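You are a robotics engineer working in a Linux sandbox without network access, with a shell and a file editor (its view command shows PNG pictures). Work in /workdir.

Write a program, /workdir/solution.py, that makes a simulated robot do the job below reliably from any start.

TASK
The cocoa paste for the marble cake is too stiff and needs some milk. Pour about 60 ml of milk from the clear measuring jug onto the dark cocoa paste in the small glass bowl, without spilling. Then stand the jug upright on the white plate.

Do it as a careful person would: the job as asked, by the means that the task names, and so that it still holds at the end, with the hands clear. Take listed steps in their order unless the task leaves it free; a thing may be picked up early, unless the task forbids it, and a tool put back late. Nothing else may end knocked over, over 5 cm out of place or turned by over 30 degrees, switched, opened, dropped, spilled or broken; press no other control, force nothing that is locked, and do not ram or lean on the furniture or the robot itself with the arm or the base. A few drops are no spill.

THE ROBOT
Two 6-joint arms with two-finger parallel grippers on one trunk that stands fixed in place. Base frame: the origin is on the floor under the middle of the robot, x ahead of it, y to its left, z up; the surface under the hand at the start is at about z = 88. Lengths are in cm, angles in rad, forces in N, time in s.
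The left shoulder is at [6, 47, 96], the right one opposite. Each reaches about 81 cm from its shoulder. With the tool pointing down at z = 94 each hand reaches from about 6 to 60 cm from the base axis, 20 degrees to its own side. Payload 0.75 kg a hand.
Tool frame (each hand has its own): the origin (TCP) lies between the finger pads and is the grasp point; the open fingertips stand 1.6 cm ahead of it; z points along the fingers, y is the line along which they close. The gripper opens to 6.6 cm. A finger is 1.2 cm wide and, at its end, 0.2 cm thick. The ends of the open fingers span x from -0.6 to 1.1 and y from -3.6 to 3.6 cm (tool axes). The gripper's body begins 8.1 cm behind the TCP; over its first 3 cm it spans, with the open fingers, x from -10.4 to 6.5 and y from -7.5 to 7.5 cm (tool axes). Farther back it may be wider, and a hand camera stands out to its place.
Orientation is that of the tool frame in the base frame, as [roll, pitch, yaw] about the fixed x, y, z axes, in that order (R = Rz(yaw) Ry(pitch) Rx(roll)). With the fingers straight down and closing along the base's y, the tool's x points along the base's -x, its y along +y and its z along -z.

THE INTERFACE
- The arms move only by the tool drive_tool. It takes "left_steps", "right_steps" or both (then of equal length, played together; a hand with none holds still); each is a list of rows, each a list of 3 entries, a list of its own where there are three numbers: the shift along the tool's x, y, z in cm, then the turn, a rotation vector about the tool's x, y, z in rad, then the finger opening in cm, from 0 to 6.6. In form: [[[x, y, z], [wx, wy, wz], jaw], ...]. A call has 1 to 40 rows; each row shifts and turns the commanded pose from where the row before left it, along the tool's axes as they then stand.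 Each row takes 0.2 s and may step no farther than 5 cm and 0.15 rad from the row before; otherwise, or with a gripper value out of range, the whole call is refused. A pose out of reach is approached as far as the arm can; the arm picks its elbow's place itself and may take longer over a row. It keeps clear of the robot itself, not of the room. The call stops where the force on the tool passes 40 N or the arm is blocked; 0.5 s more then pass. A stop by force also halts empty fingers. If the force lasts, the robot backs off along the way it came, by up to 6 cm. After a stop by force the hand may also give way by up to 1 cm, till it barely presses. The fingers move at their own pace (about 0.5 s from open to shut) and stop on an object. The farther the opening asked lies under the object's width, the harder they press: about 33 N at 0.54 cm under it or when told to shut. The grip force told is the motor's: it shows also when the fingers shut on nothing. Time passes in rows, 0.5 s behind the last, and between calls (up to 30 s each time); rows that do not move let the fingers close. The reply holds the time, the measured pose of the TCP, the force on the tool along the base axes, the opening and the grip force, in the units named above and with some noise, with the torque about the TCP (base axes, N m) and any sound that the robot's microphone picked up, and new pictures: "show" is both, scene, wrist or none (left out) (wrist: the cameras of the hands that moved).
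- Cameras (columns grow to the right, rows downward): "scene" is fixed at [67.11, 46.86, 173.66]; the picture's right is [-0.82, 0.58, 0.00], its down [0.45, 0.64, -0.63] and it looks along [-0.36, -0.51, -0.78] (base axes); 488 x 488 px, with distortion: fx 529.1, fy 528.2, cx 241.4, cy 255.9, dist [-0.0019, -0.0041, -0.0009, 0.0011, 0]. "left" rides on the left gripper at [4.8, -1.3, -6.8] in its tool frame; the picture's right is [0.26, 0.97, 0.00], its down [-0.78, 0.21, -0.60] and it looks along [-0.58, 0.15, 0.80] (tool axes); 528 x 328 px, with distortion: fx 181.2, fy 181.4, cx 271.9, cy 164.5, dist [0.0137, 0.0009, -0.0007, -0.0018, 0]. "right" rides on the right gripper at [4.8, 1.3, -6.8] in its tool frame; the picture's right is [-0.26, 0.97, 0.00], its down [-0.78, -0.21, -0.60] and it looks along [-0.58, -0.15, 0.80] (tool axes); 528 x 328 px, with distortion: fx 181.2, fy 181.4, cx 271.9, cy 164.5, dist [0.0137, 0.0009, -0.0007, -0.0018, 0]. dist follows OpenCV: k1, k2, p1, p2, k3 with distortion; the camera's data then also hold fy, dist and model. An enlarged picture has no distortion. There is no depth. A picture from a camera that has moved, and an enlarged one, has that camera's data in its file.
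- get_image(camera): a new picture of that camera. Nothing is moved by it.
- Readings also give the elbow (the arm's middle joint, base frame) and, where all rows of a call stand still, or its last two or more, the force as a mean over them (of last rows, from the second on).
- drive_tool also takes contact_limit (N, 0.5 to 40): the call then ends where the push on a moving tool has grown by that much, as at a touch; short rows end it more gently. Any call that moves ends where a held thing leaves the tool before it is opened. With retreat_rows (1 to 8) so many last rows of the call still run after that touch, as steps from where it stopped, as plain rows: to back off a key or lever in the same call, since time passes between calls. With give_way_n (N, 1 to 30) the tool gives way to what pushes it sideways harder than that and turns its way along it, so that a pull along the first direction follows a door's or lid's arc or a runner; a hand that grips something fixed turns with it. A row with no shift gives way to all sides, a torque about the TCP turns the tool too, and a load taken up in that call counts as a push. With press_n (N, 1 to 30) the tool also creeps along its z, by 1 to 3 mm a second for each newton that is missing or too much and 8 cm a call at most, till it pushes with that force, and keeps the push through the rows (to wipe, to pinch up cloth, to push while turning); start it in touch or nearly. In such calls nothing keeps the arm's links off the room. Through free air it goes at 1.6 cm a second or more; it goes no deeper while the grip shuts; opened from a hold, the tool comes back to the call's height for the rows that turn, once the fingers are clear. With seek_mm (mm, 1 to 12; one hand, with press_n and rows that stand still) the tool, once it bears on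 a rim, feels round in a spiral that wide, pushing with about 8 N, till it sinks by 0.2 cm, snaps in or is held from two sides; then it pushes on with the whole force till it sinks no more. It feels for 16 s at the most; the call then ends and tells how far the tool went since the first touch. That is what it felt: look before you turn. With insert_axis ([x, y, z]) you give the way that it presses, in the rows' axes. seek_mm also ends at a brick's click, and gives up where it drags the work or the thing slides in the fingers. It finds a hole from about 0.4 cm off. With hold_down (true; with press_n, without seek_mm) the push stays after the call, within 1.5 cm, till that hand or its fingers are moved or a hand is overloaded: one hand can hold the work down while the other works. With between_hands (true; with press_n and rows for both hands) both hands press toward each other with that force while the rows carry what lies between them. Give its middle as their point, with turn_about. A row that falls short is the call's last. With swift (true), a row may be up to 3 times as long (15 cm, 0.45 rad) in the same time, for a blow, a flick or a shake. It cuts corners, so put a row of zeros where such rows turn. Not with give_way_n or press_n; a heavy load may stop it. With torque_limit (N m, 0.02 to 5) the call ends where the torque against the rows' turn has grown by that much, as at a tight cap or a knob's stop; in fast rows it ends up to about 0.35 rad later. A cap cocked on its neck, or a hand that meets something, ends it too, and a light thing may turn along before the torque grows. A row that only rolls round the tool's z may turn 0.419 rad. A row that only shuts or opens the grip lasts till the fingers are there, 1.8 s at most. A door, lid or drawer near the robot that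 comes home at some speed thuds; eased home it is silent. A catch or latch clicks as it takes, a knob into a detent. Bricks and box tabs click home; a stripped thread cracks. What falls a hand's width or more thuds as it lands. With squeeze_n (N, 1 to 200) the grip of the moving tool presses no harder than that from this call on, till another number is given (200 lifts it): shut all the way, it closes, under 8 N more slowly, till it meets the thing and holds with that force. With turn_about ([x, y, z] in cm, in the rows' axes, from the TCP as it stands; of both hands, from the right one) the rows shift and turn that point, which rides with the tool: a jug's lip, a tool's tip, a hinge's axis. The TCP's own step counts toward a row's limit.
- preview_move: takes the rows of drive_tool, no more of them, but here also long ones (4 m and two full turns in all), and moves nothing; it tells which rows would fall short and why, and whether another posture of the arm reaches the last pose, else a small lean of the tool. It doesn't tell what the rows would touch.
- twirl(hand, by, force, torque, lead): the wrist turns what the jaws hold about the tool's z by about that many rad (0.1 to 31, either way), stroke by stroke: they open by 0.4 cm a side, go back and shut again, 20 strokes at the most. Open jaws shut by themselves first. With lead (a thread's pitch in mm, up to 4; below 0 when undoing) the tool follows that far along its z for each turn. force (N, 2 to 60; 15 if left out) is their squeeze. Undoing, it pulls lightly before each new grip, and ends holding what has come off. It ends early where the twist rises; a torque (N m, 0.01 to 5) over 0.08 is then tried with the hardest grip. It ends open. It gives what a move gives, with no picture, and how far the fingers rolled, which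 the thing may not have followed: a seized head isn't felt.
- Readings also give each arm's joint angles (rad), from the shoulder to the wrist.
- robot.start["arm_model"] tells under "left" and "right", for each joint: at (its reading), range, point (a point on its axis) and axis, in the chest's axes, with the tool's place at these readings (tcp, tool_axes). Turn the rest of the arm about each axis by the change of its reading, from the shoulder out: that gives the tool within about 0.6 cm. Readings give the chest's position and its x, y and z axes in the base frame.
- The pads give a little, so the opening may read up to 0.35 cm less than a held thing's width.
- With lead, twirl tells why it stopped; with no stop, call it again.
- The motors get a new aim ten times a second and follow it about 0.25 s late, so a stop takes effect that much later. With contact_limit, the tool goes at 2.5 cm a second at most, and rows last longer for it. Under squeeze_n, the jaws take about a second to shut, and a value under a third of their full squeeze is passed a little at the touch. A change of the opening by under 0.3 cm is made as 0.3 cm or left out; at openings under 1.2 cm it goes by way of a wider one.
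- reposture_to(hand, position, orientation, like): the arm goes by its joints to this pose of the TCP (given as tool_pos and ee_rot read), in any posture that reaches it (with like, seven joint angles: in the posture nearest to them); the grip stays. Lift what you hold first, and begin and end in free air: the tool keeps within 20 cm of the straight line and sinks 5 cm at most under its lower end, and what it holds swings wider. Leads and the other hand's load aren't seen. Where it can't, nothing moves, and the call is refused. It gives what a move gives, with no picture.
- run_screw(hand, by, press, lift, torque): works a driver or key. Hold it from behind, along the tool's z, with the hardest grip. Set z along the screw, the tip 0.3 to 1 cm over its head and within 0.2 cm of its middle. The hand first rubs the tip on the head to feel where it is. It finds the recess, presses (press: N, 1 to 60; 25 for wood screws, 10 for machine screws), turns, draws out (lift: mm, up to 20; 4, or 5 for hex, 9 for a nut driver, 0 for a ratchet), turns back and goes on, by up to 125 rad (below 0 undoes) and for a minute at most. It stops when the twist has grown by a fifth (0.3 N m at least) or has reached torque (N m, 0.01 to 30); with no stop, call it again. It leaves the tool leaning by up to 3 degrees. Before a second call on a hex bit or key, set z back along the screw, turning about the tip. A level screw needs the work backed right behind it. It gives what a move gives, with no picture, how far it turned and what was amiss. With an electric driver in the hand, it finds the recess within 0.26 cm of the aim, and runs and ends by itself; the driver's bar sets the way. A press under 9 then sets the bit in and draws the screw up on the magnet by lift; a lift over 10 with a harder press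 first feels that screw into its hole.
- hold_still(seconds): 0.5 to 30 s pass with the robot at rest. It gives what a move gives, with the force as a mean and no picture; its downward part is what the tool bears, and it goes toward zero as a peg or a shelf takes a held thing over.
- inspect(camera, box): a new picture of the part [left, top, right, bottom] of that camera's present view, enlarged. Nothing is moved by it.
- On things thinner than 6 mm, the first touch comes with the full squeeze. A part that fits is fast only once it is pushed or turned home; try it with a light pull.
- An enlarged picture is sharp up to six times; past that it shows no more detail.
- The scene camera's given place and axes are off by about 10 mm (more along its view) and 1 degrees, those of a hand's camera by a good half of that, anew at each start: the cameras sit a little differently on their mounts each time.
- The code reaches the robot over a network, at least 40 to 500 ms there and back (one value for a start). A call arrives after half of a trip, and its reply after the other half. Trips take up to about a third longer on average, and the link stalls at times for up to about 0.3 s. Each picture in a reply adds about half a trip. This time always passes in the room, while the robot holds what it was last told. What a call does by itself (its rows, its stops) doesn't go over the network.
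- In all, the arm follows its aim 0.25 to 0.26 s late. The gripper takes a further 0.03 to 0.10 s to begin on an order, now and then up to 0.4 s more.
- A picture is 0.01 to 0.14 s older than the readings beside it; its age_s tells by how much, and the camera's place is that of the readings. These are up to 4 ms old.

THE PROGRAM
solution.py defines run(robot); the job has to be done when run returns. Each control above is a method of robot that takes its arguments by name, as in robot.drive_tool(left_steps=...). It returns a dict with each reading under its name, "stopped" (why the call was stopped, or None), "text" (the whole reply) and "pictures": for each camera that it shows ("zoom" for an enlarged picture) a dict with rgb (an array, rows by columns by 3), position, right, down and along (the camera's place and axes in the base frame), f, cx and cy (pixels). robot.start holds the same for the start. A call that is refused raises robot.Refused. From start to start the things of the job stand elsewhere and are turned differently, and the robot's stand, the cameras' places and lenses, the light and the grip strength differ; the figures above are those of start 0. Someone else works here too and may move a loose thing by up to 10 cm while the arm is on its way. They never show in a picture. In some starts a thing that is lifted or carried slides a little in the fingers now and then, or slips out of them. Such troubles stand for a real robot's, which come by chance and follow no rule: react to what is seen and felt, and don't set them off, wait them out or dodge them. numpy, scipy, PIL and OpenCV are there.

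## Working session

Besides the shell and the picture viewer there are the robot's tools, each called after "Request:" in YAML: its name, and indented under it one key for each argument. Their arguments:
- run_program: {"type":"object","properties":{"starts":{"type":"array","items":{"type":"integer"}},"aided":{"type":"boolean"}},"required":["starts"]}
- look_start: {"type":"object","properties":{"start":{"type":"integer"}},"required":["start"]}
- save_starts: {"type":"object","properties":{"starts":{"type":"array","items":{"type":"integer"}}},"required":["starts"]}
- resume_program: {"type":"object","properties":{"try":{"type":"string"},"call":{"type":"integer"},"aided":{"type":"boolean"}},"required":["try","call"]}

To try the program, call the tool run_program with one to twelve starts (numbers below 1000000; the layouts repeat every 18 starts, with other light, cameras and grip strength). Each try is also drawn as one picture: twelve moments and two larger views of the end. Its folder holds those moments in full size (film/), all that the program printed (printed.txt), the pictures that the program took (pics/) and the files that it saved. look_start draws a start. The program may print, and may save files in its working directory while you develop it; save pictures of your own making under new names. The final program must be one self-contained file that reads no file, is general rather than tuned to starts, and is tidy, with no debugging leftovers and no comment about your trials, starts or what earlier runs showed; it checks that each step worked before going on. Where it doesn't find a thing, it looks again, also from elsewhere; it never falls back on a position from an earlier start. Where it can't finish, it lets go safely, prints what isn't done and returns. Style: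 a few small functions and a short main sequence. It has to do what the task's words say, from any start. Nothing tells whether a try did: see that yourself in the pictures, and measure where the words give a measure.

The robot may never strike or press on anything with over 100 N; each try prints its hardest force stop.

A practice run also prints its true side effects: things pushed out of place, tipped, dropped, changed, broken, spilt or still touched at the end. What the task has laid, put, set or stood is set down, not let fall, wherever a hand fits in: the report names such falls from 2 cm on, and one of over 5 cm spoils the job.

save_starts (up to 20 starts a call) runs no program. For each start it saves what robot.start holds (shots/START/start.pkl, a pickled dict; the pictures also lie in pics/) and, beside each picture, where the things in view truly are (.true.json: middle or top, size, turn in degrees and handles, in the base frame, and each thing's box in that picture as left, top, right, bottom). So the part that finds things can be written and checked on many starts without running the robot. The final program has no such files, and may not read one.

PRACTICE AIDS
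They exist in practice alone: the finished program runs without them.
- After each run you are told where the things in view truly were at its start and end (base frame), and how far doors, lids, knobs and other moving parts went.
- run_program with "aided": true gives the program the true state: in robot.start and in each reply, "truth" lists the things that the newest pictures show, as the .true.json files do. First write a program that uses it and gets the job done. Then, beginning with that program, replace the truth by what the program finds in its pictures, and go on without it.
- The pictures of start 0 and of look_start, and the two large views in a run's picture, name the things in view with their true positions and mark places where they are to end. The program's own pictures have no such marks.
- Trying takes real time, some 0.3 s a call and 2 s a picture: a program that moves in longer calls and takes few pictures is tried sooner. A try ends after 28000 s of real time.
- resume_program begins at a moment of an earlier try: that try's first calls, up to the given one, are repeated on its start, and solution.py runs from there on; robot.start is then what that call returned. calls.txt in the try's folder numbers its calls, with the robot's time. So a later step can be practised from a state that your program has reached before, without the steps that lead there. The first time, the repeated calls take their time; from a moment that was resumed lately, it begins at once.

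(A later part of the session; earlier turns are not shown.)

```bash
cd /workdir; cat parts/p4_arm.py parts/p5_job.py
```

```text
# ---------------------------------------------------------------- moving an arm

class Arm:
    """One arm. tool is the pose that it reads and aim the one that it was told; the soft joints keep them apart."""

    def __init__(self, robot, hand):
        self.robot, self.hand, self.jaw = robot, hand, OPEN
        self.read(robot.start)
        self.aim = self.tool

    def read(self, reply):
        axes = Rotation.from_euler("xyz", reply[self.hand + "_ee_rot"]).as_matrix()
        self.tool, self.gap = pose(reply[self.hand + "_tool_pos"], axes), reply[self.hand + "_finger_gap"]
        self.posture = dict(position=reply[self.hand + "_tool_pos"], orientation=reply[self.hand + "_ee_rot"],
                            like=reply[self.hand + "_joint angles"])

    def reset_aim(self):
        """Make the pose that is read the aim: after a stop or a release the robot has shifted its aim by itself."""
        self.aim = self.tool
        with suppress(self.robot.Refused):
            self.read(self.robot.reposture_to(hand=self.hand, **self.posture))

    def holds(self):
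        return self.jaw == 0 and 0.2 < self.gap < 1.7

    def drive(self, aims):
        """Play one row for each pose."""
        for first in range(0, len(aims), 40):
            part = aims[first:first + 40]
            steps = [inv(a) @ b for a, b in zip([self.aim] + part, part)]
            rows = [[step[:3, 3].tolist(), turn_of(step[:3, :3]).tolist(), self.jaw] for step in steps]
            reply = self.robot.drive_tool(**{self.hand + "_steps": rows})
            self.read(reply)
            self.aim = part[-1]
            self.check(reply["stopped"])

    def check(self, stopped):
        if stopped or apart(self.tool, self.aim, 38) > MOST_LEAD:
            self.reset_aim()
            raise Stopped(f"the {self.hand} arm was {stopped}") if stopped else Trouble(f"the {self.hand} arm fell short")
        if self.jaw == 0 and not self.holds():
            raise Trouble("the handle is not between the fingers")

    def follow(self, path, pace):
        """Go along a path, starting and ending gently, by at most pace cm or a like turn in a row."""
        marks = np.linspace(0, 1, 41)
        tools = [path(u) for u in marks]
        if strain(self.hand, tools[0]) < strain(self.hand, *tools) == np.inf:
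            raise Trouble(f"the {self.hand} arm would run into a limit")
        efforts = [max(apart(a, b, 30), 20 * abs(wrapped(joints(self.hand, b) - joints(self.hand, a))).max())
                   for a, b in zip(tools, tools[1:])]
        total = np.r_[0, np.cumsum(efforts)] / pace
        shares = np.linspace(0, 1, int(1.5 * total[-1]) + 3)[1:]
        if total[-1] > 0.01:
            self.drive([path(u) for u in np.interp(shares ** 2 * (3 - 2 * shares) * total[-1], total, marks)])

    def settle(self, goal, within, tries=7):
        """Bring the pose that is read to the goal, without leading it by more than friction explains."""
        for _ in range(tries):
            if apart(self.tool, goal) < within:
                return
            self.follow(line(self.aim, carried_along(self.aim, self.tool, goal)), SLOW)
            if apart(self.tool, self.aim, 30) > MOST_LEAD / 2:
                return

    def set_jaw(self, opening):
        was_shut, self.jaw = self.jaw == 0, opening
        self.drive([self.aim] * 5)
        if was_shut:
            self.reset_aim()


# ---------------------------------------------------------------- the job

ML_PER_RAD = 550.0
LOOSE, SLID = Doubt(0.8, 0.8, 4, 15), Doubt(1.5, 1.5, 7, 15)


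def brimming_tilt(ml):
    """The tilt at which this much milk reaches the lip."""
    return rad(81) - ml / ML_PER_RAD


def tilt_of(jug):
    return np.arccos(min(jug[2, 2], 1))


def yaw_of(jug):
    """The way that the handle points, also when the jug is tilted to pour."""
    return bearing(np.cross(jug[:3, 1], [0, 0, 1]))


def upright(jug):
    return standing(jug[:3, 3], yaw_of(jug))


class Job:
    """What is known so far, and the steps.

    held: the jug's pose in the tool of the arm that has it. way_back: poses to go back through before travelling.
    """

    def __init__(self, robot):
        self.arms = {hand: Arm(robot, hand) for hand in SHOULDER}
        self.eyes = Eyes(robot, self.arms)
        self.layout = self.arm = self.grip = self.held = self.ml_to_keep = None
        self.way_back, self.ml, self.poured, self.clarity = [], USUAL_ML, False, 1.0

    # looking

    def find(self, thing, near=None, others=()):
        """The thing's pose, from the scene camera or else from a free hand's camera."""
        found = self.eyes.find(thing, "scene", near, others, self.ml)
        for arm in self.arms.values():
            if found is None and arm is not self.arm:
                arm.follow(swing(arm.hand, arm.aim, lookout(arm.hand)), FAST)
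                found = self.eyes.find(thing, arm.hand, near, others, self.ml)
                arm.follow(swing(arm.hand, arm.aim, parked(arm.hand)), FAST)
        if found is None:
            raise Trouble(f"the {thing.name} is not to be seen")
        return found

    def place_of(self, thing, near=None, others=()):
        return np.r_[self.find(thing, near, others)[:2, 3], TABLE]

    def survey(self):
        """Clear the view, check the hands' cameras and find the three things."""
        for arm in self.arms.values():
            arm.set_jaw(NARROW)
            arm.follow(swing(arm.hand, arm.aim, parked(arm.hand)), FAST)
            self.eyes.calibrate(arm.hand)
        plate = self.place_of(PLATE)
        jug = self.find(JUG, others=[plate])
        self.eyes.correct_scene(np.array([0, 0, np.clip(TABLE - jug[2, 3], -2.5, 2.5)]))
        bowl = self.place_of(BOWL, others=[plate, jug[:3, 3]])
        self.layout = Layout(self.eyes.first["scene"].eye, upright(jug), bowl, plate)

    def look_round(self):
        """Find again what stands on the table."""
        layout = self.layout
        layout.bowl, layout.plate = self.place_of(BOWL, layout.bowl), self.place_of(PLATE, layout.plate)
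        layout.jug = upright(self.find(JUG, layout.jug[:3, 3], [layout.bowl]))

    def check_place(self, thing, may_be_hidden=False):
        """Look whether the bowl or the plate is still where it was. A hand's camera tells that only roughly."""
        before = getattr(self.layout, thing.name)
        found = self.eyes.find(thing, "scene", before)
        if found is None and not may_be_hidden:
            rough = self.find(thing, before)
            found = rough if norm(rough[:2, 3] - before[:2]) > 4.5 else None
        if found is not None:
            setattr(self.layout, thing.name, np.r_[found[:2, 3], TABLE])
            if norm(found[:2, 3] - before[:2]) > 3:
                raise Moved(f"the {thing.name} has been moved")

    def check_jug(self):
        """Look whether the standing jug is still where it was, unless the hand hides it."""
        before = self.layout.jug[:3, 3]
        found = self.eyes.find(JUG, "scene", before, [self.layout.bowl], self.ml)
        if found is not None:
            self.layout.jug = upright(found)
            if norm(found[:2, 3] - before[:2]) > 2:
                raise Moved("the jug has been moved")

    def aim_at_handle(self, jug, doubt, least_support):
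        """The standing jug's pose as the hand's camera sees it. The arm's readings may make it lean."""
        view = self.eyes.look(self.arm.hand, apply(jug, MIDDLE))
        for widening in (1, 1.5):
            seen = fit_jug(view, jug, self.ml, Doubt(*np.multiply(doubt, widening)))
            handle = view.support(jug_outline(view, seen.jug, seen.ml, seen.jug[:3, 2])[:1])[GLASS]
            if np.mean(sorted([handle, seen.glass, seen.white])[1:]) > least_support and apart(seen.jug, jug) < 9:
                return seen.jug
        raise Trouble("the jug is not before the hand")

    def watch(self, doubt):
        """A sighting of the held jug, which corrects held. If it fits worse than the last, the jug may have slid."""
        view = self.eyes.look("scene", apply(self.arm.tool @ self.held, MIDDLE))
        best = None
        for held, doubt in (self.held, doubt), (self.held, SLID), (inv(in_hand(self.grip)), LOOSE):
            if best is None or best.glass < self.clarity - 0.06:
                seen = fit_jug(view, self.arm.tool @ held, self.ml, doubt, held=True)
                best = seen if best is None or seen.glass > best.glass + 0.03 else best
        if best.glass + best.white / 4 < 0.52:
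            return None
        self.held, self.clarity = inv(self.arm.tool) @ best.jug, best.glass
        pitch = -np.arcsin(self.held[2, 2])
        if abs(pitch - self.grip.pitch) > rad(9):
            self.grip = self.grip._replace(pitch=pitch)
            raise Moved("the jug has slid in the fingers")
        return best

    # taking the jug and setting it down

    def go_back(self):
        while self.way_back:
            self.arm.follow(line(self.arm.aim, self.way_back.pop()), STEADY if self.grip else SLOW)

    def travel(self, tool, hover=0.0):
        load = [apply(self.held, JUG_HULL)] if self.grip else []
        for path in passage(self.arm.hand, self.arm.aim, tool, self.layout, load, hover):
            self.arm.follow(path, STEADY if self.grip else FAST)

    def approach(self, tool_on_jug):
        """Bring the open fingers just before the handle, guided by the hand's camera. Tells the jug's pose."""
        arm, jug = self.arm, self.layout.jug
        arm.set_jaw(NARROW)
        self.travel(jug @ tool_on_jug @ STAND_OFF, HOVER)
        self.check_place(BOWL, may_be_hidden=True)
        jug = self.aim_at_handle(jug, Doubt(2, 1, 3, 15), 0.57)
        arm.follow(line(arm.aim, jug @ tool_on_jug @ STAND_OFF), STEADY)
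        self.way_back = [arm.aim]
        self.check_jug()
        jug = self.aim_at_handle(jug, Doubt(0.9, 0.7, 2.5, 15), 0.52)
        for _ in range(3):
            arm.settle(jug @ tool_on_jug @ BACK_OFF, 0.3)
            jug = self.aim_at_handle(jug, Doubt(0.6, 0.5, 1.2, 15), 0.42)
            if apart(arm.tool, jug @ tool_on_jug @ BACK_OFF) < 0.7:
                break
        self.way_back.append(arm.aim)
        return jug

    def pick_up(self, grip):
        """Grip the handle. Once their tips flank it the fingers narrow, so that their backs clear the jug's wall."""
        self.arm = arm = self.arms[grip.hand]
        jug = self.approach(in_hand(grip))
        arm.settle(backed(jug @ in_hand(grip), 2), 0.3)
        arm.set_jaw(SNUG)
        arm.settle(jug @ in_hand(grip), 0.2)
        arm.set_jaw(0.0)
        self.check_grip(arm.tool @ inv(in_hand(grip)))
        self.grip, self.held, self.layout.jug, self.way_back = grip, inv(in_hand(grip)), None, []

    def check_grip(self, jug):
        """See that the hand has not pushed the handle away. Half of what arm and camera differ by goes to the camera."""
        seen = fit_jug(self.eyes.look("scene", apply(jug, MIDDLE)), jug, self.ml, Doubt(1.8, 1, 3, 15))
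        if seen.glass > 0.55:
            if apply(upright(seen.jug) - self.layout.jug, GRIP_POINT) @ self.arm.tool[:3, 2] > 1.1:
                raise Trouble("the handle has been pushed to the fingertips")
            error = apply(jug - seen.jug, GRIP_POINT) * [0.5, 0.5, 0]
            self.eyes.correct_scene(error)
            self.layout.shift(error)

    def carry(self, jug, hover=0.0):
        self.go_back()
        self.check_place(BOWL, may_be_hidden=True)
        self.travel(jug @ in_hand(self.grip), hover)
        self.clarity = 0.8

    def lower(self, place):
        for height in (4, 2.5):
            with suppress(Moved):
                self.watch(LOOSE)
            jug = standing(place, yaw_of(self.arm.tool @ self.held), place[2])
            self.arm.settle(raised(jug, height) @ inv(self.held), 0.4)
        self.arm.settle(raised(jug, -0.3) @ inv(self.held), 0.4, tries=3)
        if apart(self.arm.tool @ self.held, jug) > 1.5:
            raise Stopped("the jug has not come down")

    def put_down(self, place):
        """Lower the jug upright onto this place from a little above it, and let go of it once it stands."""
        try:
            self.lower(place)
        except Stopped:
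            seen = self.watch(LOOSE)
            if seen is not None and seen.jug[2, 3] > place[2] + 1.5:
                raise
        self.withdraw()

    def withdraw(self):
        """Open the hand, draw it out of the handle and park it."""
        arm = self.arm
        if self.grip:
            self.grip, self.layout.jug = None, upright(arm.tool @ self.held)
            self.way_back = [arm.tool @ STAND_OFF, arm.tool @ BACK_OFF]
        arm.set_jaw(max(arm.jaw, SNUG))
        self.go_back()
        self.travel(parked(arm.hand))
        self.arm = None

    def rest_jug(self, jug):
        self.carry(jug, HOVER)
        self.put_down(jug[:3, 3])

    def take_jug(self):
        """Get the jug into a grip that serves for the next step, setting it down between grips."""
        for _ in range(5):
            if self.grip is None:
                self.pick_up(Routes(self.layout, self.poured, None).first_grip())
            rest = Routes(self.layout, self.poured, self.grip).resting_pose(self.grip)
            if rest is None:
                return
            self.rest_jug(rest)
            self.look_round()
        raise Trouble("no grip has been found that serves")

    def let_go(self):
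        """Stand the jug on a free part of the table, if it is in a hand, and take the hand away."""
        if self.grip and self.arm.holds():
            self.rest_jug(min(resting_poses(self.layout), key=lambda jug: standing_cost(self.grip, jug, self.layout)))
        elif self.arm:
            self.withdraw()

    # pouring

    def tilted(self):
        return tilt_of(self.arm.tool @ self.held)

    def tilt(self, angle, pace):
        """Tilt the jug toward its spout by so much more."""
        def tool(u):
            return pouring(self.layout.bowl, yaw_of(jug), tilt_of(jug) + u * angle) @ inv(self.held)

        jug, aim = self.arm.tool @ self.held, self.arm.aim
        self.arm.follow(lambda u: carried_along(aim, tool(0), tool(u)), pace)

    def measure(self, doubt):
        """Let the milk come to rest, then read how much is in the tilted jug."""
        self.arm.drive([self.arm.aim] * 6)
        seen = self.watch(doubt)
        if seen is None or seen.white < (0.35 if self.tilted() > rad(50) else 0.2):
            raise Trouble("the milk in the jug is not to be seen")
        self.ml = seen.ml

    def bring_to_brim(self, yaw):
        """Tilt the jug, its lip over the middle of the bowl, till the milk is nearly there. Tells how much it holds."""
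        self.watch(LOOSE)
        self.arm.settle(pouring(self.layout.bowl, yaw, 0) @ inv(self.held), 1.5)
        self.way_back = [self.arm.aim]
        self.tilt(rad(42), STEADY)
        self.measure(Doubt(0.8, 0.8, 4, 25))
        readings = []
        for margin in rad([9, 6, 4.5, 3.2]):
            if margin > rad(5):
                self.way_back.append(self.arm.aim)
                self.check_place(BOWL, may_be_hidden=True)
            self.arm.settle(pouring(self.layout.bowl, yaw, brimming_tilt(self.ml) - margin) @ inv(self.held), 0.25)
            self.measure(Doubt(0.3, 0.3, 1.5, 12))
            readings.append(self.ml)
        return np.median(readings[1:])

    def trickle(self):
        """Tilt by small steps till the milk in the jug is down to what it is to keep, then stop the flow and read it."""
        for _ in range(30):
            if self.ml < self.ml_to_keep + 2.5:
                self.poured = True
                break
            to_go = brimming_tilt(self.ml_to_keep) - max(self.tilted(), brimming_tilt(self.ml))
            self.tilt(np.clip(0.65 * to_go, rad(0.35), rad(2.2)), SLOW / 3)
            self.measure(Doubt(0.15, 0.15, 0.7, 15))
        self.tilt(-rad(7), SLOW)
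        self.measure(Doubt(0.3, 0.3, 1.5, 8))
        self.poured = self.ml < self.ml_to_keep + 8
        if not self.poured:
            raise Trouble("too little milk has run out")

    def pour(self):
        yaw = pour_plan(self.grip, self.layout)[1]
        try:
            self.carry(pouring(self.layout.bowl, yaw, 0))
            self.check_place(BOWL)
            full = self.bring_to_brim(yaw)
            if self.ml_to_keep is None:
                self.ml_to_keep = full - WANTED_ML
            self.trickle()
        except Trouble:
            self.layout.poor_yaws.append(yaw)
            raise
        print(f"Poured {self.ml_to_keep + WANTED_ML - self.ml:.0f} ml.")
        self.go_back()

    def stand_on_plate(self):
        self.carry(standing(self.layout.plate, plate_plan(self.grip, self.layout)[1], TABLE + PLATE_FLOOR), HOVER)
        self.check_place(PLATE)
        self.put_down(self.layout.plate + [0, 0, PLATE_FLOOR])

    def is_done(self):
        """Whether the milk is poured and the jug is seen to stand upright within the plate's rim."""
        if self.grip or not self.poured:
            return False
        jug = self.find(JUG, self.layout.jug[:3, 3])
        return norm(jug[:2, 3] - self.layout.plate[:2]) < 3.5 and tilt_of(jug) < rad(6)


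def run(robot):
    job, must_let_go = Job(robot), False
    for _ in range(ATTEMPTS):
        try:
            if must_let_go:
                job.let_go()
            if job.layout is None:
                job.survey()
            elif job.grip is None:
                job.look_round()
            if not job.poured:
                job.take_jug()
                job.pour()
            if not job.is_done():
                job.take_jug()
                job.stand_on_plate()
            if job.is_done():
                return
        except (Trouble, Moved, robot.Refused) as trouble:
            print(f"Trying again: {trouble}.")
            must_let_go = not (job.grip and isinstance(trouble, Moved))
    for _ in range(3):
        with suppress(Trouble, Moved, robot.Refused):
            job.let_go()
    print("Not done:", "standing the jug on the plate." if job.poured else "pouring the milk and standing the jug on the plate.")
```

```bash
cd /workdir; cat parts/p3_vision.py parts/p3b_eyes.py; cat devlog.py
```

```text
# ---------------------------------------------------------------- fitting outlines to pictures

GLASS, WHITE = 0, 1
SCHEDULES, WHITE_BLUR = ((20, 10, 5, 2.5), (10, 5, 2.5), (5, 5, 2.5)), 8
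PRIOR_WEIGHT, EDGE_TRUST = 15, 0.015
RANDOM = np.random.default_rng(0)


def slope(image):
    smooth = cv2.GaussianBlur(image.astype(np.float32), (0, 0), 0.7)
    return cv2.Sobel(smooth, -1, 1, 0, scale=1 / 8) + 1j * cv2.Sobel(smooth, -1, 0, 1, scale=1 / 8)


def blurred(field, width):
    return cv2.GaussianBlur(field.real, (0, 0), width) + 1j * cv2.GaussianBlur(field.imag, (0, 0), width)


class View:
    """A picture without distortion and the edges in it. A pixel is the complex number column + 1j * row.

    An outline is a list of (curve, kind). A GLASS curve matches any faint line; a WHITE one matches an edge
    that has the brighter side on its left.
    """

    def __init__(self, picture):
        self.rgb, self.f, self.centre = picture["rgb"], picture["f"], picture["cx"] + 1j * picture["cy"]
        self.eye = np.array(picture["position"], float)
        self.axes = np.column_stack([picture["right"], picture["down"], picture["along"]])
        self.white, self.fields = self.rgb.min(axis=2), {}
        faint, bold = slope(np.log(self.rgb.mean(axis=2) + 20)), slope((self.white / 255) ** 2)
        self.edges = np.array([faint ** 2 / (abs(faint) ** 2 + 0.03 ** 2), bold / (abs(bold) + 0.04)])
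        self.clear = np.pad(np.ones(np.subtract(self.white.shape, 2)), 1)

    def hide(self, corners):
        """Leave out what lies within this outline in the picture."""
        polygon = np.int32(np.column_stack([corners.real, corners.imag]))
        cv2.polylines(cv2.fillPoly(self.clear, [polygon], 0), [polygon], True, 0, int(self.f / 30))

    def pixels(self, points):
        local = (points - self.eye) @ self.axes
        return self.centre + self.f * (local[..., 0] + 1j * local[..., 1]) / np.maximum(local[..., 2], 1)

    def cells(self, pixels):
        rows, columns = self.white.shape
        return (pixels.imag + 0.5).clip(0, rows - 1).astype(int), (pixels.real + 0.5).clip(0, columns - 1).astype(int)

    def pieces(self, outline):
        """The outline's short pieces in the picture: their middles, normals, weights and kinds."""
        ends = [self.pixels(curve) for curve, _ in outline]
        steps = np.hstack([np.diff(end) for end in ends]) + 1e-9
        kinds = np.hstack([np.full(curve.shape[-2] - 1, kind) for curve, kind in outline])
        middles = np.hstack([end[..., :-1] for end in ends]) + steps / 2
        return middles, -1j * steps / abs(steps), np.minimum(abs(steps), 8) * (1 + kinds), kinds

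    def matcher(self, blur):
        """A function that tells how near to edges pieces with these middles, normals and kinds lie, up to 1."""
        if blur not in self.fields:
            fields = np.array([blurred(field * self.clear, blur) for field in self.edges]) * blur
            self.fields[blur] = fields / np.hypot(abs(fields), 1.2)
        return lambda middles, normals, kinds: (self.fields[blur][(kinds, *self.cells(middles))] / normals ** (2 - kinds)).real

    def profiles(self, middles, normals, kinds, offsets):
        """How well the pieces lie on edges when moved across by these offsets, up to 1."""
        at = middles[:, None] + normals[:, None] * offsets
        both = [sum(cv2.remap(part, np.float32(at.real + side * normals.imag[:, None]),
                              np.float32(at.imag - side * normals.real[:, None]), cv2.INTER_LINEAR) * factor
                    for part, factor in ((field.real, 1), (field.imag, 1j)) for side in (-1, 1)) for field in self.edges]
        match = np.where(kinds[:, None] == GLASS, *both) / (2 * normals ** (2 - kinds))[:, None]
        return match.real.clip(0) * self.clear[self.cells(at)]

    def support(self, outline):
        """For each kind, the share of the outline that lies on an edge. What is hidden counts less."""
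        middles, normals, weights, kinds = self.pieces(outline)
        found = self.profiles(middles, normals, kinds, np.arange(-1.5, 2)).max(axis=1) * weights
        weights = weights * (0.3 + 0.7 * self.clear[self.cells(middles)])
        return [found[kinds == k].sum() / max(weights[kinds == k].sum(), 1) for k in (GLASS, WHITE)]


def linearised(view, model, x):
    """The pieces of the outline model(x), and how their middles move with each number of x."""
    middles, *rest = view.pieces(model(x))
    return middles, *rest, np.array([view.pieces(model(x + 0.02 * e))[0] - middles for e in np.eye(len(x))]) / 0.02


def rough_fit(view, model, x, blurs):
    """Draw random tries and keep the best, on ever less blurred edges."""
    scatter = np.eye(len(x))
    for blur in blurs:
        middles, normals, weights, kinds, moves = linearised(view, model, x)
        match, centre = view.matcher(blur), x
        weights = weights * (1 + kinds * blur / WHITE_BLUR)
        for _ in range(4):
            tries = RANDOM.multivariate_normal(x, scatter, 500)
            scores = match(middles + (tries - centre) @ moves, normals, kinds) @ weights
            best = tries[np.argsort(PRIOR_WEIGHT * (tries ** 2).sum(axis=1) - scores)[:40]]
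            x, scatter = best.mean(axis=0), 0.8 * np.cov(best.T) + 0.3 * scatter
    return x


def fine_fit(view, model, x):
    """Pull each piece of the outline toward the edge beside it, by least squares."""
    offsets = np.arange(-6, 6.1, 0.5)
    for width in (2.0, 1.4, 1.0):
        middles, normals, weights, kinds, moves = linearised(view, model, x)
        across, centre = (moves / normals).real.T, x
        profiles = view.profiles(middles, normals, kinds, offsets) ** 2 + 1e-6
        for _ in range(12):
            near = profiles * np.exp(-0.5 * ((offsets - (across @ (x - centre))[:, None]) / width) ** 2) + 1e-12
            trust = EDGE_TRUST * weights * near.sum(axis=1) / width ** 3
            aims = near @ offsets / near.sum(axis=1) + across @ centre
            x = np.linalg.solve(across.T * trust @ across + np.eye(len(x)), across.T @ (trust * aims))
    return x


def fit(view, model, size):
    """The numbers, each expected within about 1 of zero, for which the outline model(numbers) fits the view best."""
    def score(x):
        middles, normals, weights, kinds = view.pieces(model(x))
        return view.profiles(middles, normals, kinds, np.arange(-1, 1.1, 0.5)).max(axis=1) ** 2 @ weights - PRIOR_WEIGHT * x @ x

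    return max((fine_fit(view, model, rough_fit(view, model, np.zeros(size), blurs)) for blurs in SCHEDULES), key=score)


# ---------------------------------------------------------------- the things' outlines

MILK_FLOOR, MILK_RADIUS, FLARE, WALL = 0.18, 4.8, 0.065, 0.25
HANDLE = np.array([[5.9, 13.26], [7.69, 13.37], [8.18, 13.3], [8.64, 13.11], [9.03, 12.81], [9.33, 12.42],
                   [9.52, 11.96], [9.58, 11.47], [9.26, 3.55]])
HANDLE_FLAT, HANDLE_ROUND = 0.6, 0.45
BEAD_RADIUS, BEAD_HEIGHT, BEAD_ROUND = 8.05, 8.6, 0.4
FINGER = np.array([[1.5, 1.41, -1.4], [0.88, 0.01, 1.7], [0.0, -0.05, 1.7], [-1.57, 0.38, -2.9]])


def unit(vectors):
    return vectors / norm(vectors, axis=-1, keepdims=True)


def ring(radius, height, count=60):
    angles = np.linspace(0, 2 * np.pi, count + 1)
    return np.column_stack([radius * np.cos(angles), radius * np.sin(angles), np.full(count + 1, height)])


def evenly(curve, count):
    lengths = np.r_[0, np.cumsum(norm(np.diff(curve, axis=0), axis=1))]
    return np.column_stack([np.interp(np.linspace(0, lengths[-1], count), lengths, part) for part in curve.T])


def milk_surface(up, ml):
    """The edge of the milk's surface in the jug's frame, where up is the upward direction."""
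    heights = np.linspace(0, JUG_HEIGHT, 800)
    radii, lean = MILK_RADIUS + FLARE * heights, max(norm(up[:2]), 0.003)

    def surplus(level):
        wet = ((level - up[2] * heights) / lean / radii).clip(-1, 1)
        return np.mean(radii ** 2 * (np.arccos(-wet) + wet * np.sqrt(1 - wet ** 2))) * JUG_HEIGHT - max(ml, 3)

    level = brentq(surplus, -7, 16, xtol=1e-5)
    angles = bearing(-up) + np.arccos(np.clip(-level / lean / MILK_RADIUS, -1, 1)) * np.linspace(-1, 1, 90)
    outward = np.column_stack([np.cos(angles), np.sin(angles), 0 * angles])
    foot, wall = MILK_RADIUS * outward, FLARE * outward + [0, 0, 1]
    edge = foot + wall * np.minimum((level - foot @ up) / np.maximum(wall @ up, 0.01), JUG_HEIGHT)[:, None]
    return evenly(np.vstack([edge, edge[:1]]), 71) + [0, 0, MILK_FLOOR]


def handle_outline(eye):
    """Down one side of the flat, rounded handle as the eye sees it, round its end and up the other side."""
    spine = np.insert(evenly(HANDLE, 26), 1, 0, axis=1)
    sides = unit(np.cross(np.gradient(spine, axis=0), spine - eye))
    turn = np.linspace(0, np.pi, 9)[1:-1, None]
    end = np.cos(turn) * sides[-1] + np.sin(turn) * unit(np.cross(spine[-1] - eye, sides[-1]))
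    normals = np.vstack([sides, end, -sides[::-1]])
    flat = np.tanh(4 * normals) * [0, HANDLE_FLAT, 0]
    return np.vstack([spine, np.tile(spine[-1], (7, 1)), spine[::-1]]) + HANDLE_ROUND * normals + flat


def jug_glass(eye):
    """The handle, the rim, the foot's near half and the wall's sides as the eye sees them, all in the jug's frame."""
    from_spout = np.abs(np.linspace(-np.pi, np.pi, 81))
    rim = ring(JUG_RADIUS + 1.24 * np.exp(-(from_spout / 0.303) ** 1.76), JUG_HEIGHT, 80)
    graze = np.arccos(np.clip((MILK_RADIUS + FLARE * eye[2]) / norm(eye[:2]), -1, 1))
    wall = np.linspace([MILK_RADIUS, 0, 0], [MILK_RADIUS + FLARE * 13, 0, 13], 16)
    sides = [(wall + [out, 0, 0]) @ about_z(bearing(eye) + side * graze).T for side in (1, -1) for out in (0, WALL)]
    foot = ring(MILK_RADIUS + WALL, 0.2, 40)[10:31] @ about_z(bearing(-eye)).T
    return [handle_outline(eye), rim, foot, *sides]


def jug_outline(view, jug, ml, up):
    glass = [(apply(jug, curve), GLASS) for curve in jug_glass(apply(inv(jug), view.eye))]
    return glass + [(apply(jug, milk_surface(up @ jug[:3, :3], ml)), WHITE)]


def bowl_outline(view, place):
    """Both sides of the thick bead round the bowl's rim."""
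    bead = ring(BEAD_RADIUS, BEAD_HEIGHT, 70) + place
    sides = BEAD_ROUND * unit(np.cross(np.gradient(bead, axis=0), bead - view.eye))
    return [(bead + sides, GLASS), (bead - sides, GLASS)]


def plate_outline(view, place):
    return [(ring(PLATE_RADIUS, PLATE_HEIGHT) + place, WHITE)]


def finger_outline(tool, gap):
    finger = evenly(FINGER + [0, gap / 2, 0], 50)
    return [(apply(tool, finger * [1, -1, 1]), WHITE), (apply(tool, finger[::-1]), WHITE)]


# ---------------------------------------------------------------- finding the things

Thing = namedtuple("Thing", "name rings outline least_support")
JUG = Thing("jug", [(4.9, 1.6, WHITE), (4.9, 1.6, WHITE), (JUG_RADIUS, JUG_HEIGHT, GLASS)], jug_outline, 0.52)
BOWL = Thing("bowl", [(BEAD_RADIUS, BEAD_HEIGHT, GLASS)], bowl_outline, 0.5)
PLATE = Thing("plate", [(PLATE_RADIUS, PLATE_HEIGHT, WHITE)], plate_outline, 0.38)
Sighting = namedtuple("Sighting", "jug ml glass white")
Doubt = namedtuple("Doubt", "level height degrees ml")
USUAL_ML, PLAIN_SUPPORT, DARK = 115.0, 0.7, 110


def search(view, thing, near, others):
    """The places on the table where the thing's rings match best: near its last place, if any, and off the others."""
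    places = np.mgrid[22:80:0.5, -46:44:0.5, TABLE:TABLE + 1].reshape(3, -1).T
    for other in others:
        places = places[norm(places - other, axis=1) > 13.5]
    if near is not None:
        places = places[norm(places - near, axis=1) < 14]
    elif thing is BOWL:
        contents = view.rgb.max(axis=2)[view.cells(view.pixels(places[:, None] + ring(2, 3, 8)))]
        places = places[contents.mean(axis=1) < DARK]
    middles, normals, _, kinds = view.pieces([(places[:, None] + ring(r, z, 30), kind) for r, z, kind in thing.rings])
    seen = view.clear[view.cells(middles)].sum(axis=1)
    scores = view.matcher(2)(middles, normals, kinds).sum(axis=1) / seen.clip(0.7 * len(kinds))
    for _ in range(4 if near is None else 2):
        best = places[np.argmax(scores)]
        scores[norm(places - best, axis=1) < 5] = -np.inf
        yield best


def fit_round(view, thing, guess):
    """The bowl's or the plate's place, and how well its outline is seen there."""
    def place(x):
        return guess + [x[0], x[1], 0] + x[2] * unit(guess - view.eye)

    found = place(fit(view, lambda x: thing.outline(view, place(x)), 3))
    return found, max(view.support(thing.outline(view, found)))


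def fit_jug(view, guess, ml, doubt, held=False, outline=jug_outline):
    """A sighting of the jug near the guess. Unless it is held, its milk is taken to lie flat in it."""
    def state(x):
        turn = pose(GRIP_POINT, turned(rad(doubt.degrees) * x[3:6])) @ pose(-GRIP_POINT)
        jug = pose(x[:3] * [doubt.level, doubt.level, doubt.height]) @ guess @ turn
        return jug, ml + doubt.ml * x[6], unit(np.r_[0.012 * x[7:], 1]) if held else jug[:3, 2]

    found = state(fit(view, lambda x: outline(view, *state(x)), 7 + 2 * held))
    return Sighting(*found[:2], *view.support(outline(view, *found)))


def fit_standing_jug(view, place, ml):
    """First the jug's round body, then the way its handle points, then all of it."""
    def without_handle(*state):
        return jug_outline(*state)[1:]

    def handle_match(jug):
        middles, normals, weights, kinds = view.pieces(jug_outline(view, jug, body.ml, jug[:3, 2])[:2])
        return match(middles, normals, kinds) @ weights / np.sqrt(weights.sum())

    body = fit_jug(view, standing(place, 0), ml, Doubt(1.2, 1.2, 1, 25), outline=without_handle)
    match = view.matcher(2)
    guess = max((body.jug @ pose(rotation=about_z(yaw)) for yaw in rad(np.arange(0, 360, 2))), key=handle_match)
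    return fit_jug(view, guess, body.ml, Doubt(0.5, 0.5, 1.5, 15))


class Eyes:
    """The cameras. offset: how far each has been found to sit from its given place, in its own axes."""

    def __init__(self, robot, arms):
        self.robot, self.arms = robot, arms
        self.first = {camera: View(picture) for camera, picture in robot.start["pictures"].items()}
        self.first_tool = {hand: arm.tool for hand, arm in arms.items()}
        self.offset = {camera: np.zeros(3) for camera in self.first}

    def box(self, camera, point):
        """The part of the camera's picture that shows a jug's length round the point; all of it if there is none."""
        view = self.first[camera]
        size = np.array(view.white.shape[::-1])
        if point is None:
            return 0, 0, *size
        if camera in self.arms:
            point = apply(self.first_tool[camera] @ inv(self.arms[camera].tool), point)
        point = point - view.axes @ self.offset[camera]
        pixel, half = view.pixels(point), size * min(12.5 * view.f / norm(point - view.eye) / size.min(), 0.5)
        middle = np.clip([pixel.real, pixel.imag], half, size - half)
        return *(middle - half), *(middle + half)

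    def picture(self, camera, point=None):
        reply = self.robot.inspect(camera=camera, box=[int(side) for side in self.box(camera, point)])
        view = View(reply["pictures"]["zoom"])
        view.eye += view.axes @ self.offset[camera]
        return view

    def look(self, camera, point=None):
        """All that the camera sees, or a close-up round the point, without the hand's own fingers."""
        view = self.picture(camera, point)
        if camera in self.arms:
            for curve, _ in finger_outline(self.arms[camera].tool, self.arms[camera].gap):
                edge = view.pixels(curve)
                view.hide(np.r_[edge[0] + 60 * (edge[0] - edge[1]), edge, edge[-1] + 60 * (edge[-1] - edge[-2])])
        return view

    def correct_scene(self, shift):
        self.offset["scene"] += shift @ self.first["scene"].axes

    def calibrate(self, hand):
        """Find where the hand's camera sits, from the fingers that it sees against the wall."""
        def fingers(x):
            return finger_outline(pose(-0.5 * x) @ self.arms[hand].tool, self.arms[hand].gap)

        view = self.picture(hand)
        x = fit(view, fingers, 3)
        if view.support(fingers(x))[WHITE] > 0.25:
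            self.offset[hand] += 0.5 * x @ view.axes

    def sight(self, thing, camera, place, ml):
        """The thing's pose about this place, and how well its outline is seen there."""
        view = self.look(camera, place + [0, 0, thing.rings[-1][1] / 2])
        if thing is JUG:
            seen = fit_standing_jug(view, place, ml)
            return seen.jug, 0.75 * seen.glass + 0.25 * seen.white
        place, support = fit_round(view, thing, place)
        return pose(place), support

    def find(self, thing, camera, near=None, others=(), ml=USUAL_ML):
        """The thing's pose on the table, or None if this camera doesn't show it. Its last place counts for a little."""
        def likely_places():
            if near is not None:
                yield near
            yield from search(self.look(camera), thing, near, others)

        best, most = None, thing.least_support
        for place in likely_places():
            found, support = self.sight(thing, camera, place, ml)
            if near is not None and norm(found[:2, 3] - near[:2]) < 1.5:
                support += 0.1
            if support > most:
                best, most = found, support
            if most > PLAIN_SUPPORT:
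                break
        return best


# ======== development logging
import pickle, time
np.set_printoptions(precision=2, suppress=True, linewidth=200)
deg = np.degrees
LOG = {"n": 0, "fits": [], "reply": None, "job": None}
_out = open("dev.txt", "w")


def note(*a):
    print("%6.1f" % LOG["reply"]["time"], *a, file=_out, flush=True)


def describe(J):
    return "%s yaw %.1f tilt %.1f" % (J[:3, 3], deg(bearing(J[:3, 0])), deg(tilt_of(J)))


def true_text(name="measuring jug"):
    for t in LOG["reply"].get("truth") or []:
        if t["name"] == name:
            return "TRUE %s yaw %s tilt %s z %s" % (t["centre"], t.get("yaw"), t.get("tilt"), t.get("foot_top_z"))
    return ""


def draw(view, outline, text):
    im = (255 * (view.rgb[:, :, ::-1] / 255) ** 0.7).astype(np.uint8).copy()
    im[view.clear == 0] //= np.array([1, 2, 2], np.uint8)
    for c, k in outline:
        for u in view.pixels(c):
            if abs(u) < 3000:
                cv2.circle(im, (int(u.real * 16), int(u.imag * 16)), 14, [(0, 255, 0), (255, 0, 255)][k], -1, cv2.LINE_AA, 4)
    cv2.putText(im, text, (3, 36), 0, 0.6, (0, 255, 255), 1, cv2.LINE_AA)
    cv2.imwrite("o%03d.jpg" % LOG["n"], im)


def packed(view):
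    return dict(png=cv2.imencode(".png", view.rgb)[1], position=view.eye.copy(), right=view.axes[:, 0], down=view.axes[:, 1], along=view.axes[:, 2],
                f=view.f, cx=view.centre.real, cy=view.centre.imag, clear=np.packbits(view.clear > 0))


_fit_jug, _fit_round, _run = fit_jug, fit_round, run


def fit_jug(view, guess, ml, doubt, held=False, outline=jug_outline):
    s = _fit_jug(view, guess, ml, doubt, held, outline)
    if outline is jug_outline:
        LOG["n"] += 1
        who = [f.name for f in __import__("traceback").extract_stack()[-4:-1]]
        note("  o%03d" % LOG["n"], who[-1][:6], describe(s.jug), "ml %.1f g %.2f w %.2f" % s[1:], "moved %.1f %.0fdeg" % (
            norm(apply(s.jug, GRIP_POINT) - apply(guess, GRIP_POINT)), deg(norm(turn_of(s.jug[:3, :3].T @ guess[:3, :3])))), true_text())
        draw(view, jug_outline(view, s.jug, s.ml, np.array([0, 0, 1.]) if held else s.jug[:3, 2]), "%.0f ml t%.1f g%.2f w%.2f" % (s.ml, deg(tilt_of(s.jug)), s.glass, s.white))
        job = LOG["job"]
        LOG["fits"].append(dict(n=LOG["n"], who=who, pic=packed(view), guess=guess, ml=ml, doubt=tuple(doubt), held=held, seen=tuple(s),
                                truth=LOG["reply"].get("truth"), tool=job.arm and job.arm.tool, gap=job.arm and job.arm.gap))
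    return s


def fit_round(view, thing, guess):
    p, s = _fit_round(view, thing, guess)
    LOG["n"] += 1
    note("  o%03d" % LOG["n"], thing.name, p, "%.2f" % s, true_text({"bowl": "small glass bowl", "plate": "side plate"}[thing.name]))
    draw(view, thing.outline(view, p), "%s %.2f" % (thing.name, s))
    LOG["fits"].append(dict(n=LOG["n"], who=[thing.name], pic=packed(view), guess=guess, seen=(p, s), truth=LOG["reply"].get("truth")))
    return p, s


def traced(cls, name):
    inner = getattr(cls, name)

    def outer(self, *a, **k):
        note(name, *[describe(x) if getattr(x, "shape", 0) == (4, 4) else getattr(x, "name", x) for x in a])
        return inner(self, *a, **k)
    setattr(cls, name, outer)


for _name in ("survey", "look_round", "pick_up", "carry", "put_down", "withdraw", "let_go", "pour", "trickle", "stand_on_plate"):
    traced(Job, _name)
_settle, _set_jaw, _init = Arm.settle, Arm.set_jaw, Job.__init__


def settle(self, goal, within, tries=7):
    c = LOG["calls"]
    _settle(self, goal, within, tries)
    note("    settle %d calls, off %.2f" % (LOG["calls"] - c, apart(self.tool, goal)), (self.tool - goal)[:3, 3], "lead", (self.aim - self.tool)[:3, 3],
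         "%.1fdeg" % deg(norm(turn_of(self.aim[:3, :3].T @ self.tool[:3, :3]))), "F", LOG["reply"][self.hand + "_contact_force"], "gap %.2f" % self.gap)


def set_jaw(self, o):
    try:
        _set_jaw(self, o)
    finally:
        note("    jaw", self.hand, o, "gap %.2f" % self.gap, self.tool[:3, 3], true_text())


def init(self, robot):
    LOG["job"] = self
    _init(self, robot)


_armcheck = Arm.check


def armcheck(self, stopped):
    if apart(self.tool, self.aim, 38) > 3.5:
        note("    LEAD", self.hand, "%.1f" % apart(self.tool, self.aim, 38), (self.aim - self.tool)[:3, 3], "%.1fdeg" % deg(norm(turn_of(self.aim[:3, :3].T @ self.tool[:3, :3]))), "at", self.tool[:3, 3])
    _armcheck(self, stopped)


_go_back = Job.go_back


def go_back(self):
    had = bool(self.way_back) and not self.grip
    _go_back(self)
    if had and self.eyes.robot.start.get("truth"):
        self.eyes.robot.inspect(camera="scene", box=[0, 0, 488, 488])
        note("    backed out", true_text())


Job.go_back = go_back
Arm.settle, Arm.set_jaw, Job.__init__, Arm.check = settle, set_jaw, init, armcheck


def snap(name):
    inner = getattr(Job, name)

    def outer(self, *a):
        if self.arm.jaw == 0:
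            LOG["snaps"] = LOG.get("snaps", 0) + 1
            rgb = self.eyes.robot.inspect(camera=self.arm.hand, box=[140, 80, 400, 260])["pictures"]["zoom"]["rgb"][:, :, ::-1].copy()
            cv2.putText(rgb, "%s %s %.2f" % (name, self.arm.hand, self.arm.gap), (3, 36), 0, 0.6, (0, 255, 255), 1, cv2.LINE_AA)
            cv2.imwrite("g%02d.jpg" % LOG["snaps"], rgb)
        return inner(self, *a)
    setattr(Job, name, outer)


snap("check_grip")
snap("withdraw")


def print(*a, **k):
    if "file" not in k:
        note("PRINT", *a)
    __import__("builtins").print(*a, **k)


class Spy:
    def __init__(self, robot):
        self.robot, self.start, self.Refused = robot, robot.start, robot.Refused
        LOG["reply"], LOG["calls"] = dict(robot.start), 0

    def __getattr__(self, name):
        def call(**k):
            r = getattr(self.robot, name)(**k)
            LOG["calls"] += 1
            LOG["reply"].update({k: v for k, v in r.items() if v is not None})
            for t in r.get("truth") or []:
                old = LOG.setdefault("where", {}).get(t["name"])
                c = np.array(t.get("centre") or t.get("top") or [0, 0, 0], float)
                if old is not None and norm(old - c) > 1.5 and not (t["name"] == "measuring jug" and LOG["job"].grip):
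                    note("SHIFT", t["name"], old, c, "after", name)
                LOG["where"][t["name"]] = c
            if r.get("stopped"):
                note("STOPPED", r["text"][:600])
            for line_ in r["text"].splitlines():
                if "sound" in line_ or "heard" in line_:
                    note("SOUND", line_[:200])
            return r
        return call


def run(robot):
    t0 = time.time()
    try:
        _run(Spy(robot))
    finally:
        note("end; calls", LOG["calls"], "real %.0f s" % (time.time() - t0))
        pickle.dump(LOG["fits"], open("fits.pkl", "wb"))
```

```bash
cd /workdir; cat t32.py; ls runs | tail -20; python t32.py 'runs/037*'; cat x_depth.py
```

```text
import re,glob,sys,numpy as np
np.set_printoptions(precision=2,suppress=True,linewidth=200)
rows=[]
for f in sorted(glob.glob(sys.argv[1]+"/dev.txt")):
    last=None;side=None
    for l in open(f):
        m=re.search(r"pick_up Grip\(hand='(\w+)', side=(-?1)",l)
        if m: hand,side=m[1],int(m[2]); fits=[]
        t=re.search(r"TRUE \[([-\d.]+), ([-\d.]+), [-\d.]+\] yaw ([-\d.]+)",l)
        if not t or side is None: continue
        x,y,a=map(float,t.groups()); a=np.radians(a)
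        h=np.array([x+9.5*np.cos(a),y+9.5*np.sin(a)])
        if "aim_at" in l:
            last=(h,a,np.array([x,y])); fits.append(re.search(r"g ([\d.]+) w ([\d.]+) moved ([\d.]+)",l).groups())
        if re.search(r"jaw \w+ 0.0",l) and last:
            h0,a0,c0=last; out=np.array([np.cos(a0),np.sin(a0)]); fw=np.array([np.cos(a0+side*np.pi/2),np.sin(a0+side*np.pi/2)])
            rows.append(((h-h0)@fw,(h-h0)@out,np.degrees((a-a0+np.pi)%(2*np.pi)-np.pi)*side,f.split("/")[1],hand,side,re.search(r"gap ([\d.]+)",l)[1],fits[-1]))
rows.sort()
print(len(rows)); A=np.array([r[:3] for r in rows]); print("mean",A.mean(0),"sd",A.std(0))
for r in rows[:3]+rows[-14:]: print("fwd %.2f out %.2f dyaw %.0f"%r[:3],*r[3:])
print(np.percentile(A[:,0],[5,25,50,75,95]),np.percentile(A[:,1],[0,5,25,50,75,95,100]))
030_start21
031_start21
032_start10
032_start12
032_start303
032_start45
032_start5
032_start53
033_start45
034_start45
035_start45
036_start45
037_start12
037_start13
037_start133
037_start21
037_start31
037_start350
037_start38
037_start45
21
mean [ 0.26 -0.11  0.43] sd [0.44 0.16 1.26]
fwd -0.07 out -0.04 dyaw -1 037_start350 left -1 0.80 ('0.49', '0.00', '0.4')
fwd -0.07 out -0.10 dyaw -1 037_start45 left -1 0.83 ('0.50', '0.24', '0.1')
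fwd -0.07 out -0.00 dyaw -1 037_start12 left 1 0.61 ('0.54', '0.57', '0.1')
fwd 0.01 out -0.10 dyaw -0 037_start21 left -1 0.94 ('0.49', '0.00', '0.3')
fwd 0.05 out -0.43 dyaw 1 037_start13 left 1 0.55 ('0.58', '0.60', '0.3')
fwd 0.06 out -0.17 dyaw 1 037_start350 left 1 0.66 ('0.63', '0.70', '0.6')
fwd 0.08 out -0.31 dyaw -0 037_start38 right -1 0.82 ('0.48', '0.59', '0.1')
fwd 0.08 out 0.05 dyaw 1 037_start31 right -1 0.62 ('0.51', '0.59', '0.3')
fwd 0.12 out -0.19 dyaw 0 037_start21 left 1 0.57 ('0.55', '0.60', '0.1')
fwd 0.13 out 0.14 dyaw 1 037_start12 left 1 0.61 ('0.58', '0.65', '0.2')
fwd 0.14 out 0.02 dyaw -0 037_start13 right -1 0.64 ('0.58', '0.63', '0.2')
fwd 0.17 out -0.24 dyaw 2 037_start31 left 1 0.62 ('0.57', '0.59', '0.2')
fwd 0.26 out 0.10 dyaw 1 037_start12 left -1 0.94 ('0.43', '0.00', '0.1')
fwd 0.91 out -0.24 dyaw -0 037_start13 left -1 0.90 ('0.53', '0.00', '0.2')
fwd 1.18 out 0.06 dyaw 5 037_start45 right 1 0.96 ('0.42', '0.00', '0.1')
fwd 1.23 out -0.25 dyaw -0 037_start31 left -1 0.96 ('0.54', '0.00', '0.4')
fwd 1.23 out -0.25 dyaw -0 037_start31 left -1 0.96 ('0.50', '0.00', '0.2')
[-0.07  0.    0.08  0.17  1.23] [-0.43 -0.31 -0.24 -0.1   0.02  0.1   0.14]
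np.set_printoptions(precision=2, suppress=True, linewidth=200)
def truth(robot,arm,name):
    r=robot.get_image(camera="scene")
    t=[t for t in r["truth"] if t["name"]=="measuring jug"][0]
    print("%-12s"%name, t["centre"], t["yaw"], "tilt",t["tilt"], "gap %.2f"%arm.gap, "rel", np.array(t["centre"])-arm.tool[:3,3])
    return t
def run(robot):
    r=robot.hold_still(seconds=0.5)
    arm=Arm(robot,"left"); arm.jaw=3.6; arm.read(r); arm.reset_aim()
    start=arm.tool
    t0=truth(robot,arm,"start")
    goal=start@pose([0,0,4.5])
    goal=pose([0,0.2,0.4])@goal
    for d in DEPTHS:
        print("depth",d)
        t=truth(robot,arm,"before")
        a=rad(t["yaw"]); a0=rad(t0["yaw"])
        shift=pose(np.r_[t["centre"][:2],0],about_z(a))@inv(pose(np.r_[t0["centre"][:2],0],about_z(a0)))
        off=np.r_[np.array(t0["centre"][:2])+9.5*about_z(a0)[:2,0]-goal[:2,3],0]
        g=pose(-off)@shift@pose(off)@goal
        arm.jaw=3.6
        arm.settle(backed(g,4.5),0.3)
        arm.settle(backed(g,1.6),0.2)
        arm.set_jaw(2.4)
        g=backed(g,-d)
        arm.settle(g,0.2)
        truth(robot,arm,"in")
        arm.set_jaw(0.0)
        truth(robot,arm,"shut")
        cv2.imwrite("c%.1f.png"%d,robot.inspect(camera="left",box=[140,80,400,260])["pictures"]["zoom"]["rgb"][:,:,::-1])
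        up=raised(g,7)
        arm.settle(up,0.3); truth(robot,arm,"lifted")
        for ang in (25,-15):
            arm.follow(line(arm.aim,arm.aim@pose(rotation=about_y(rad(ang)))),STEADY)
            arm.follow(line(arm.aim,arm.aim@pose(rotation=about_y(rad(-ang)))),STEADY)
            arm.settle(up,0.3); truth(robot,arm,"rocked %d"%ang)
        for k in range(3):
            arm.follow(line(arm.aim,raised(arm.aim,8)),4); arm.follow(line(arm.aim,raised(arm.aim,-8)),4)
        arm.settle(up,0.3); truth(robot,arm,"shaken")
        arm.settle(raised(g,-0.2),0.3,tries=3)
        arm.set_jaw(2.4); truth(robot,arm,"opened")
        arm.follow(line(arm.aim,backed(arm.aim,5)),SLOW)
DEPTHS=(1.4,0.7,0.0,-0.8)
```

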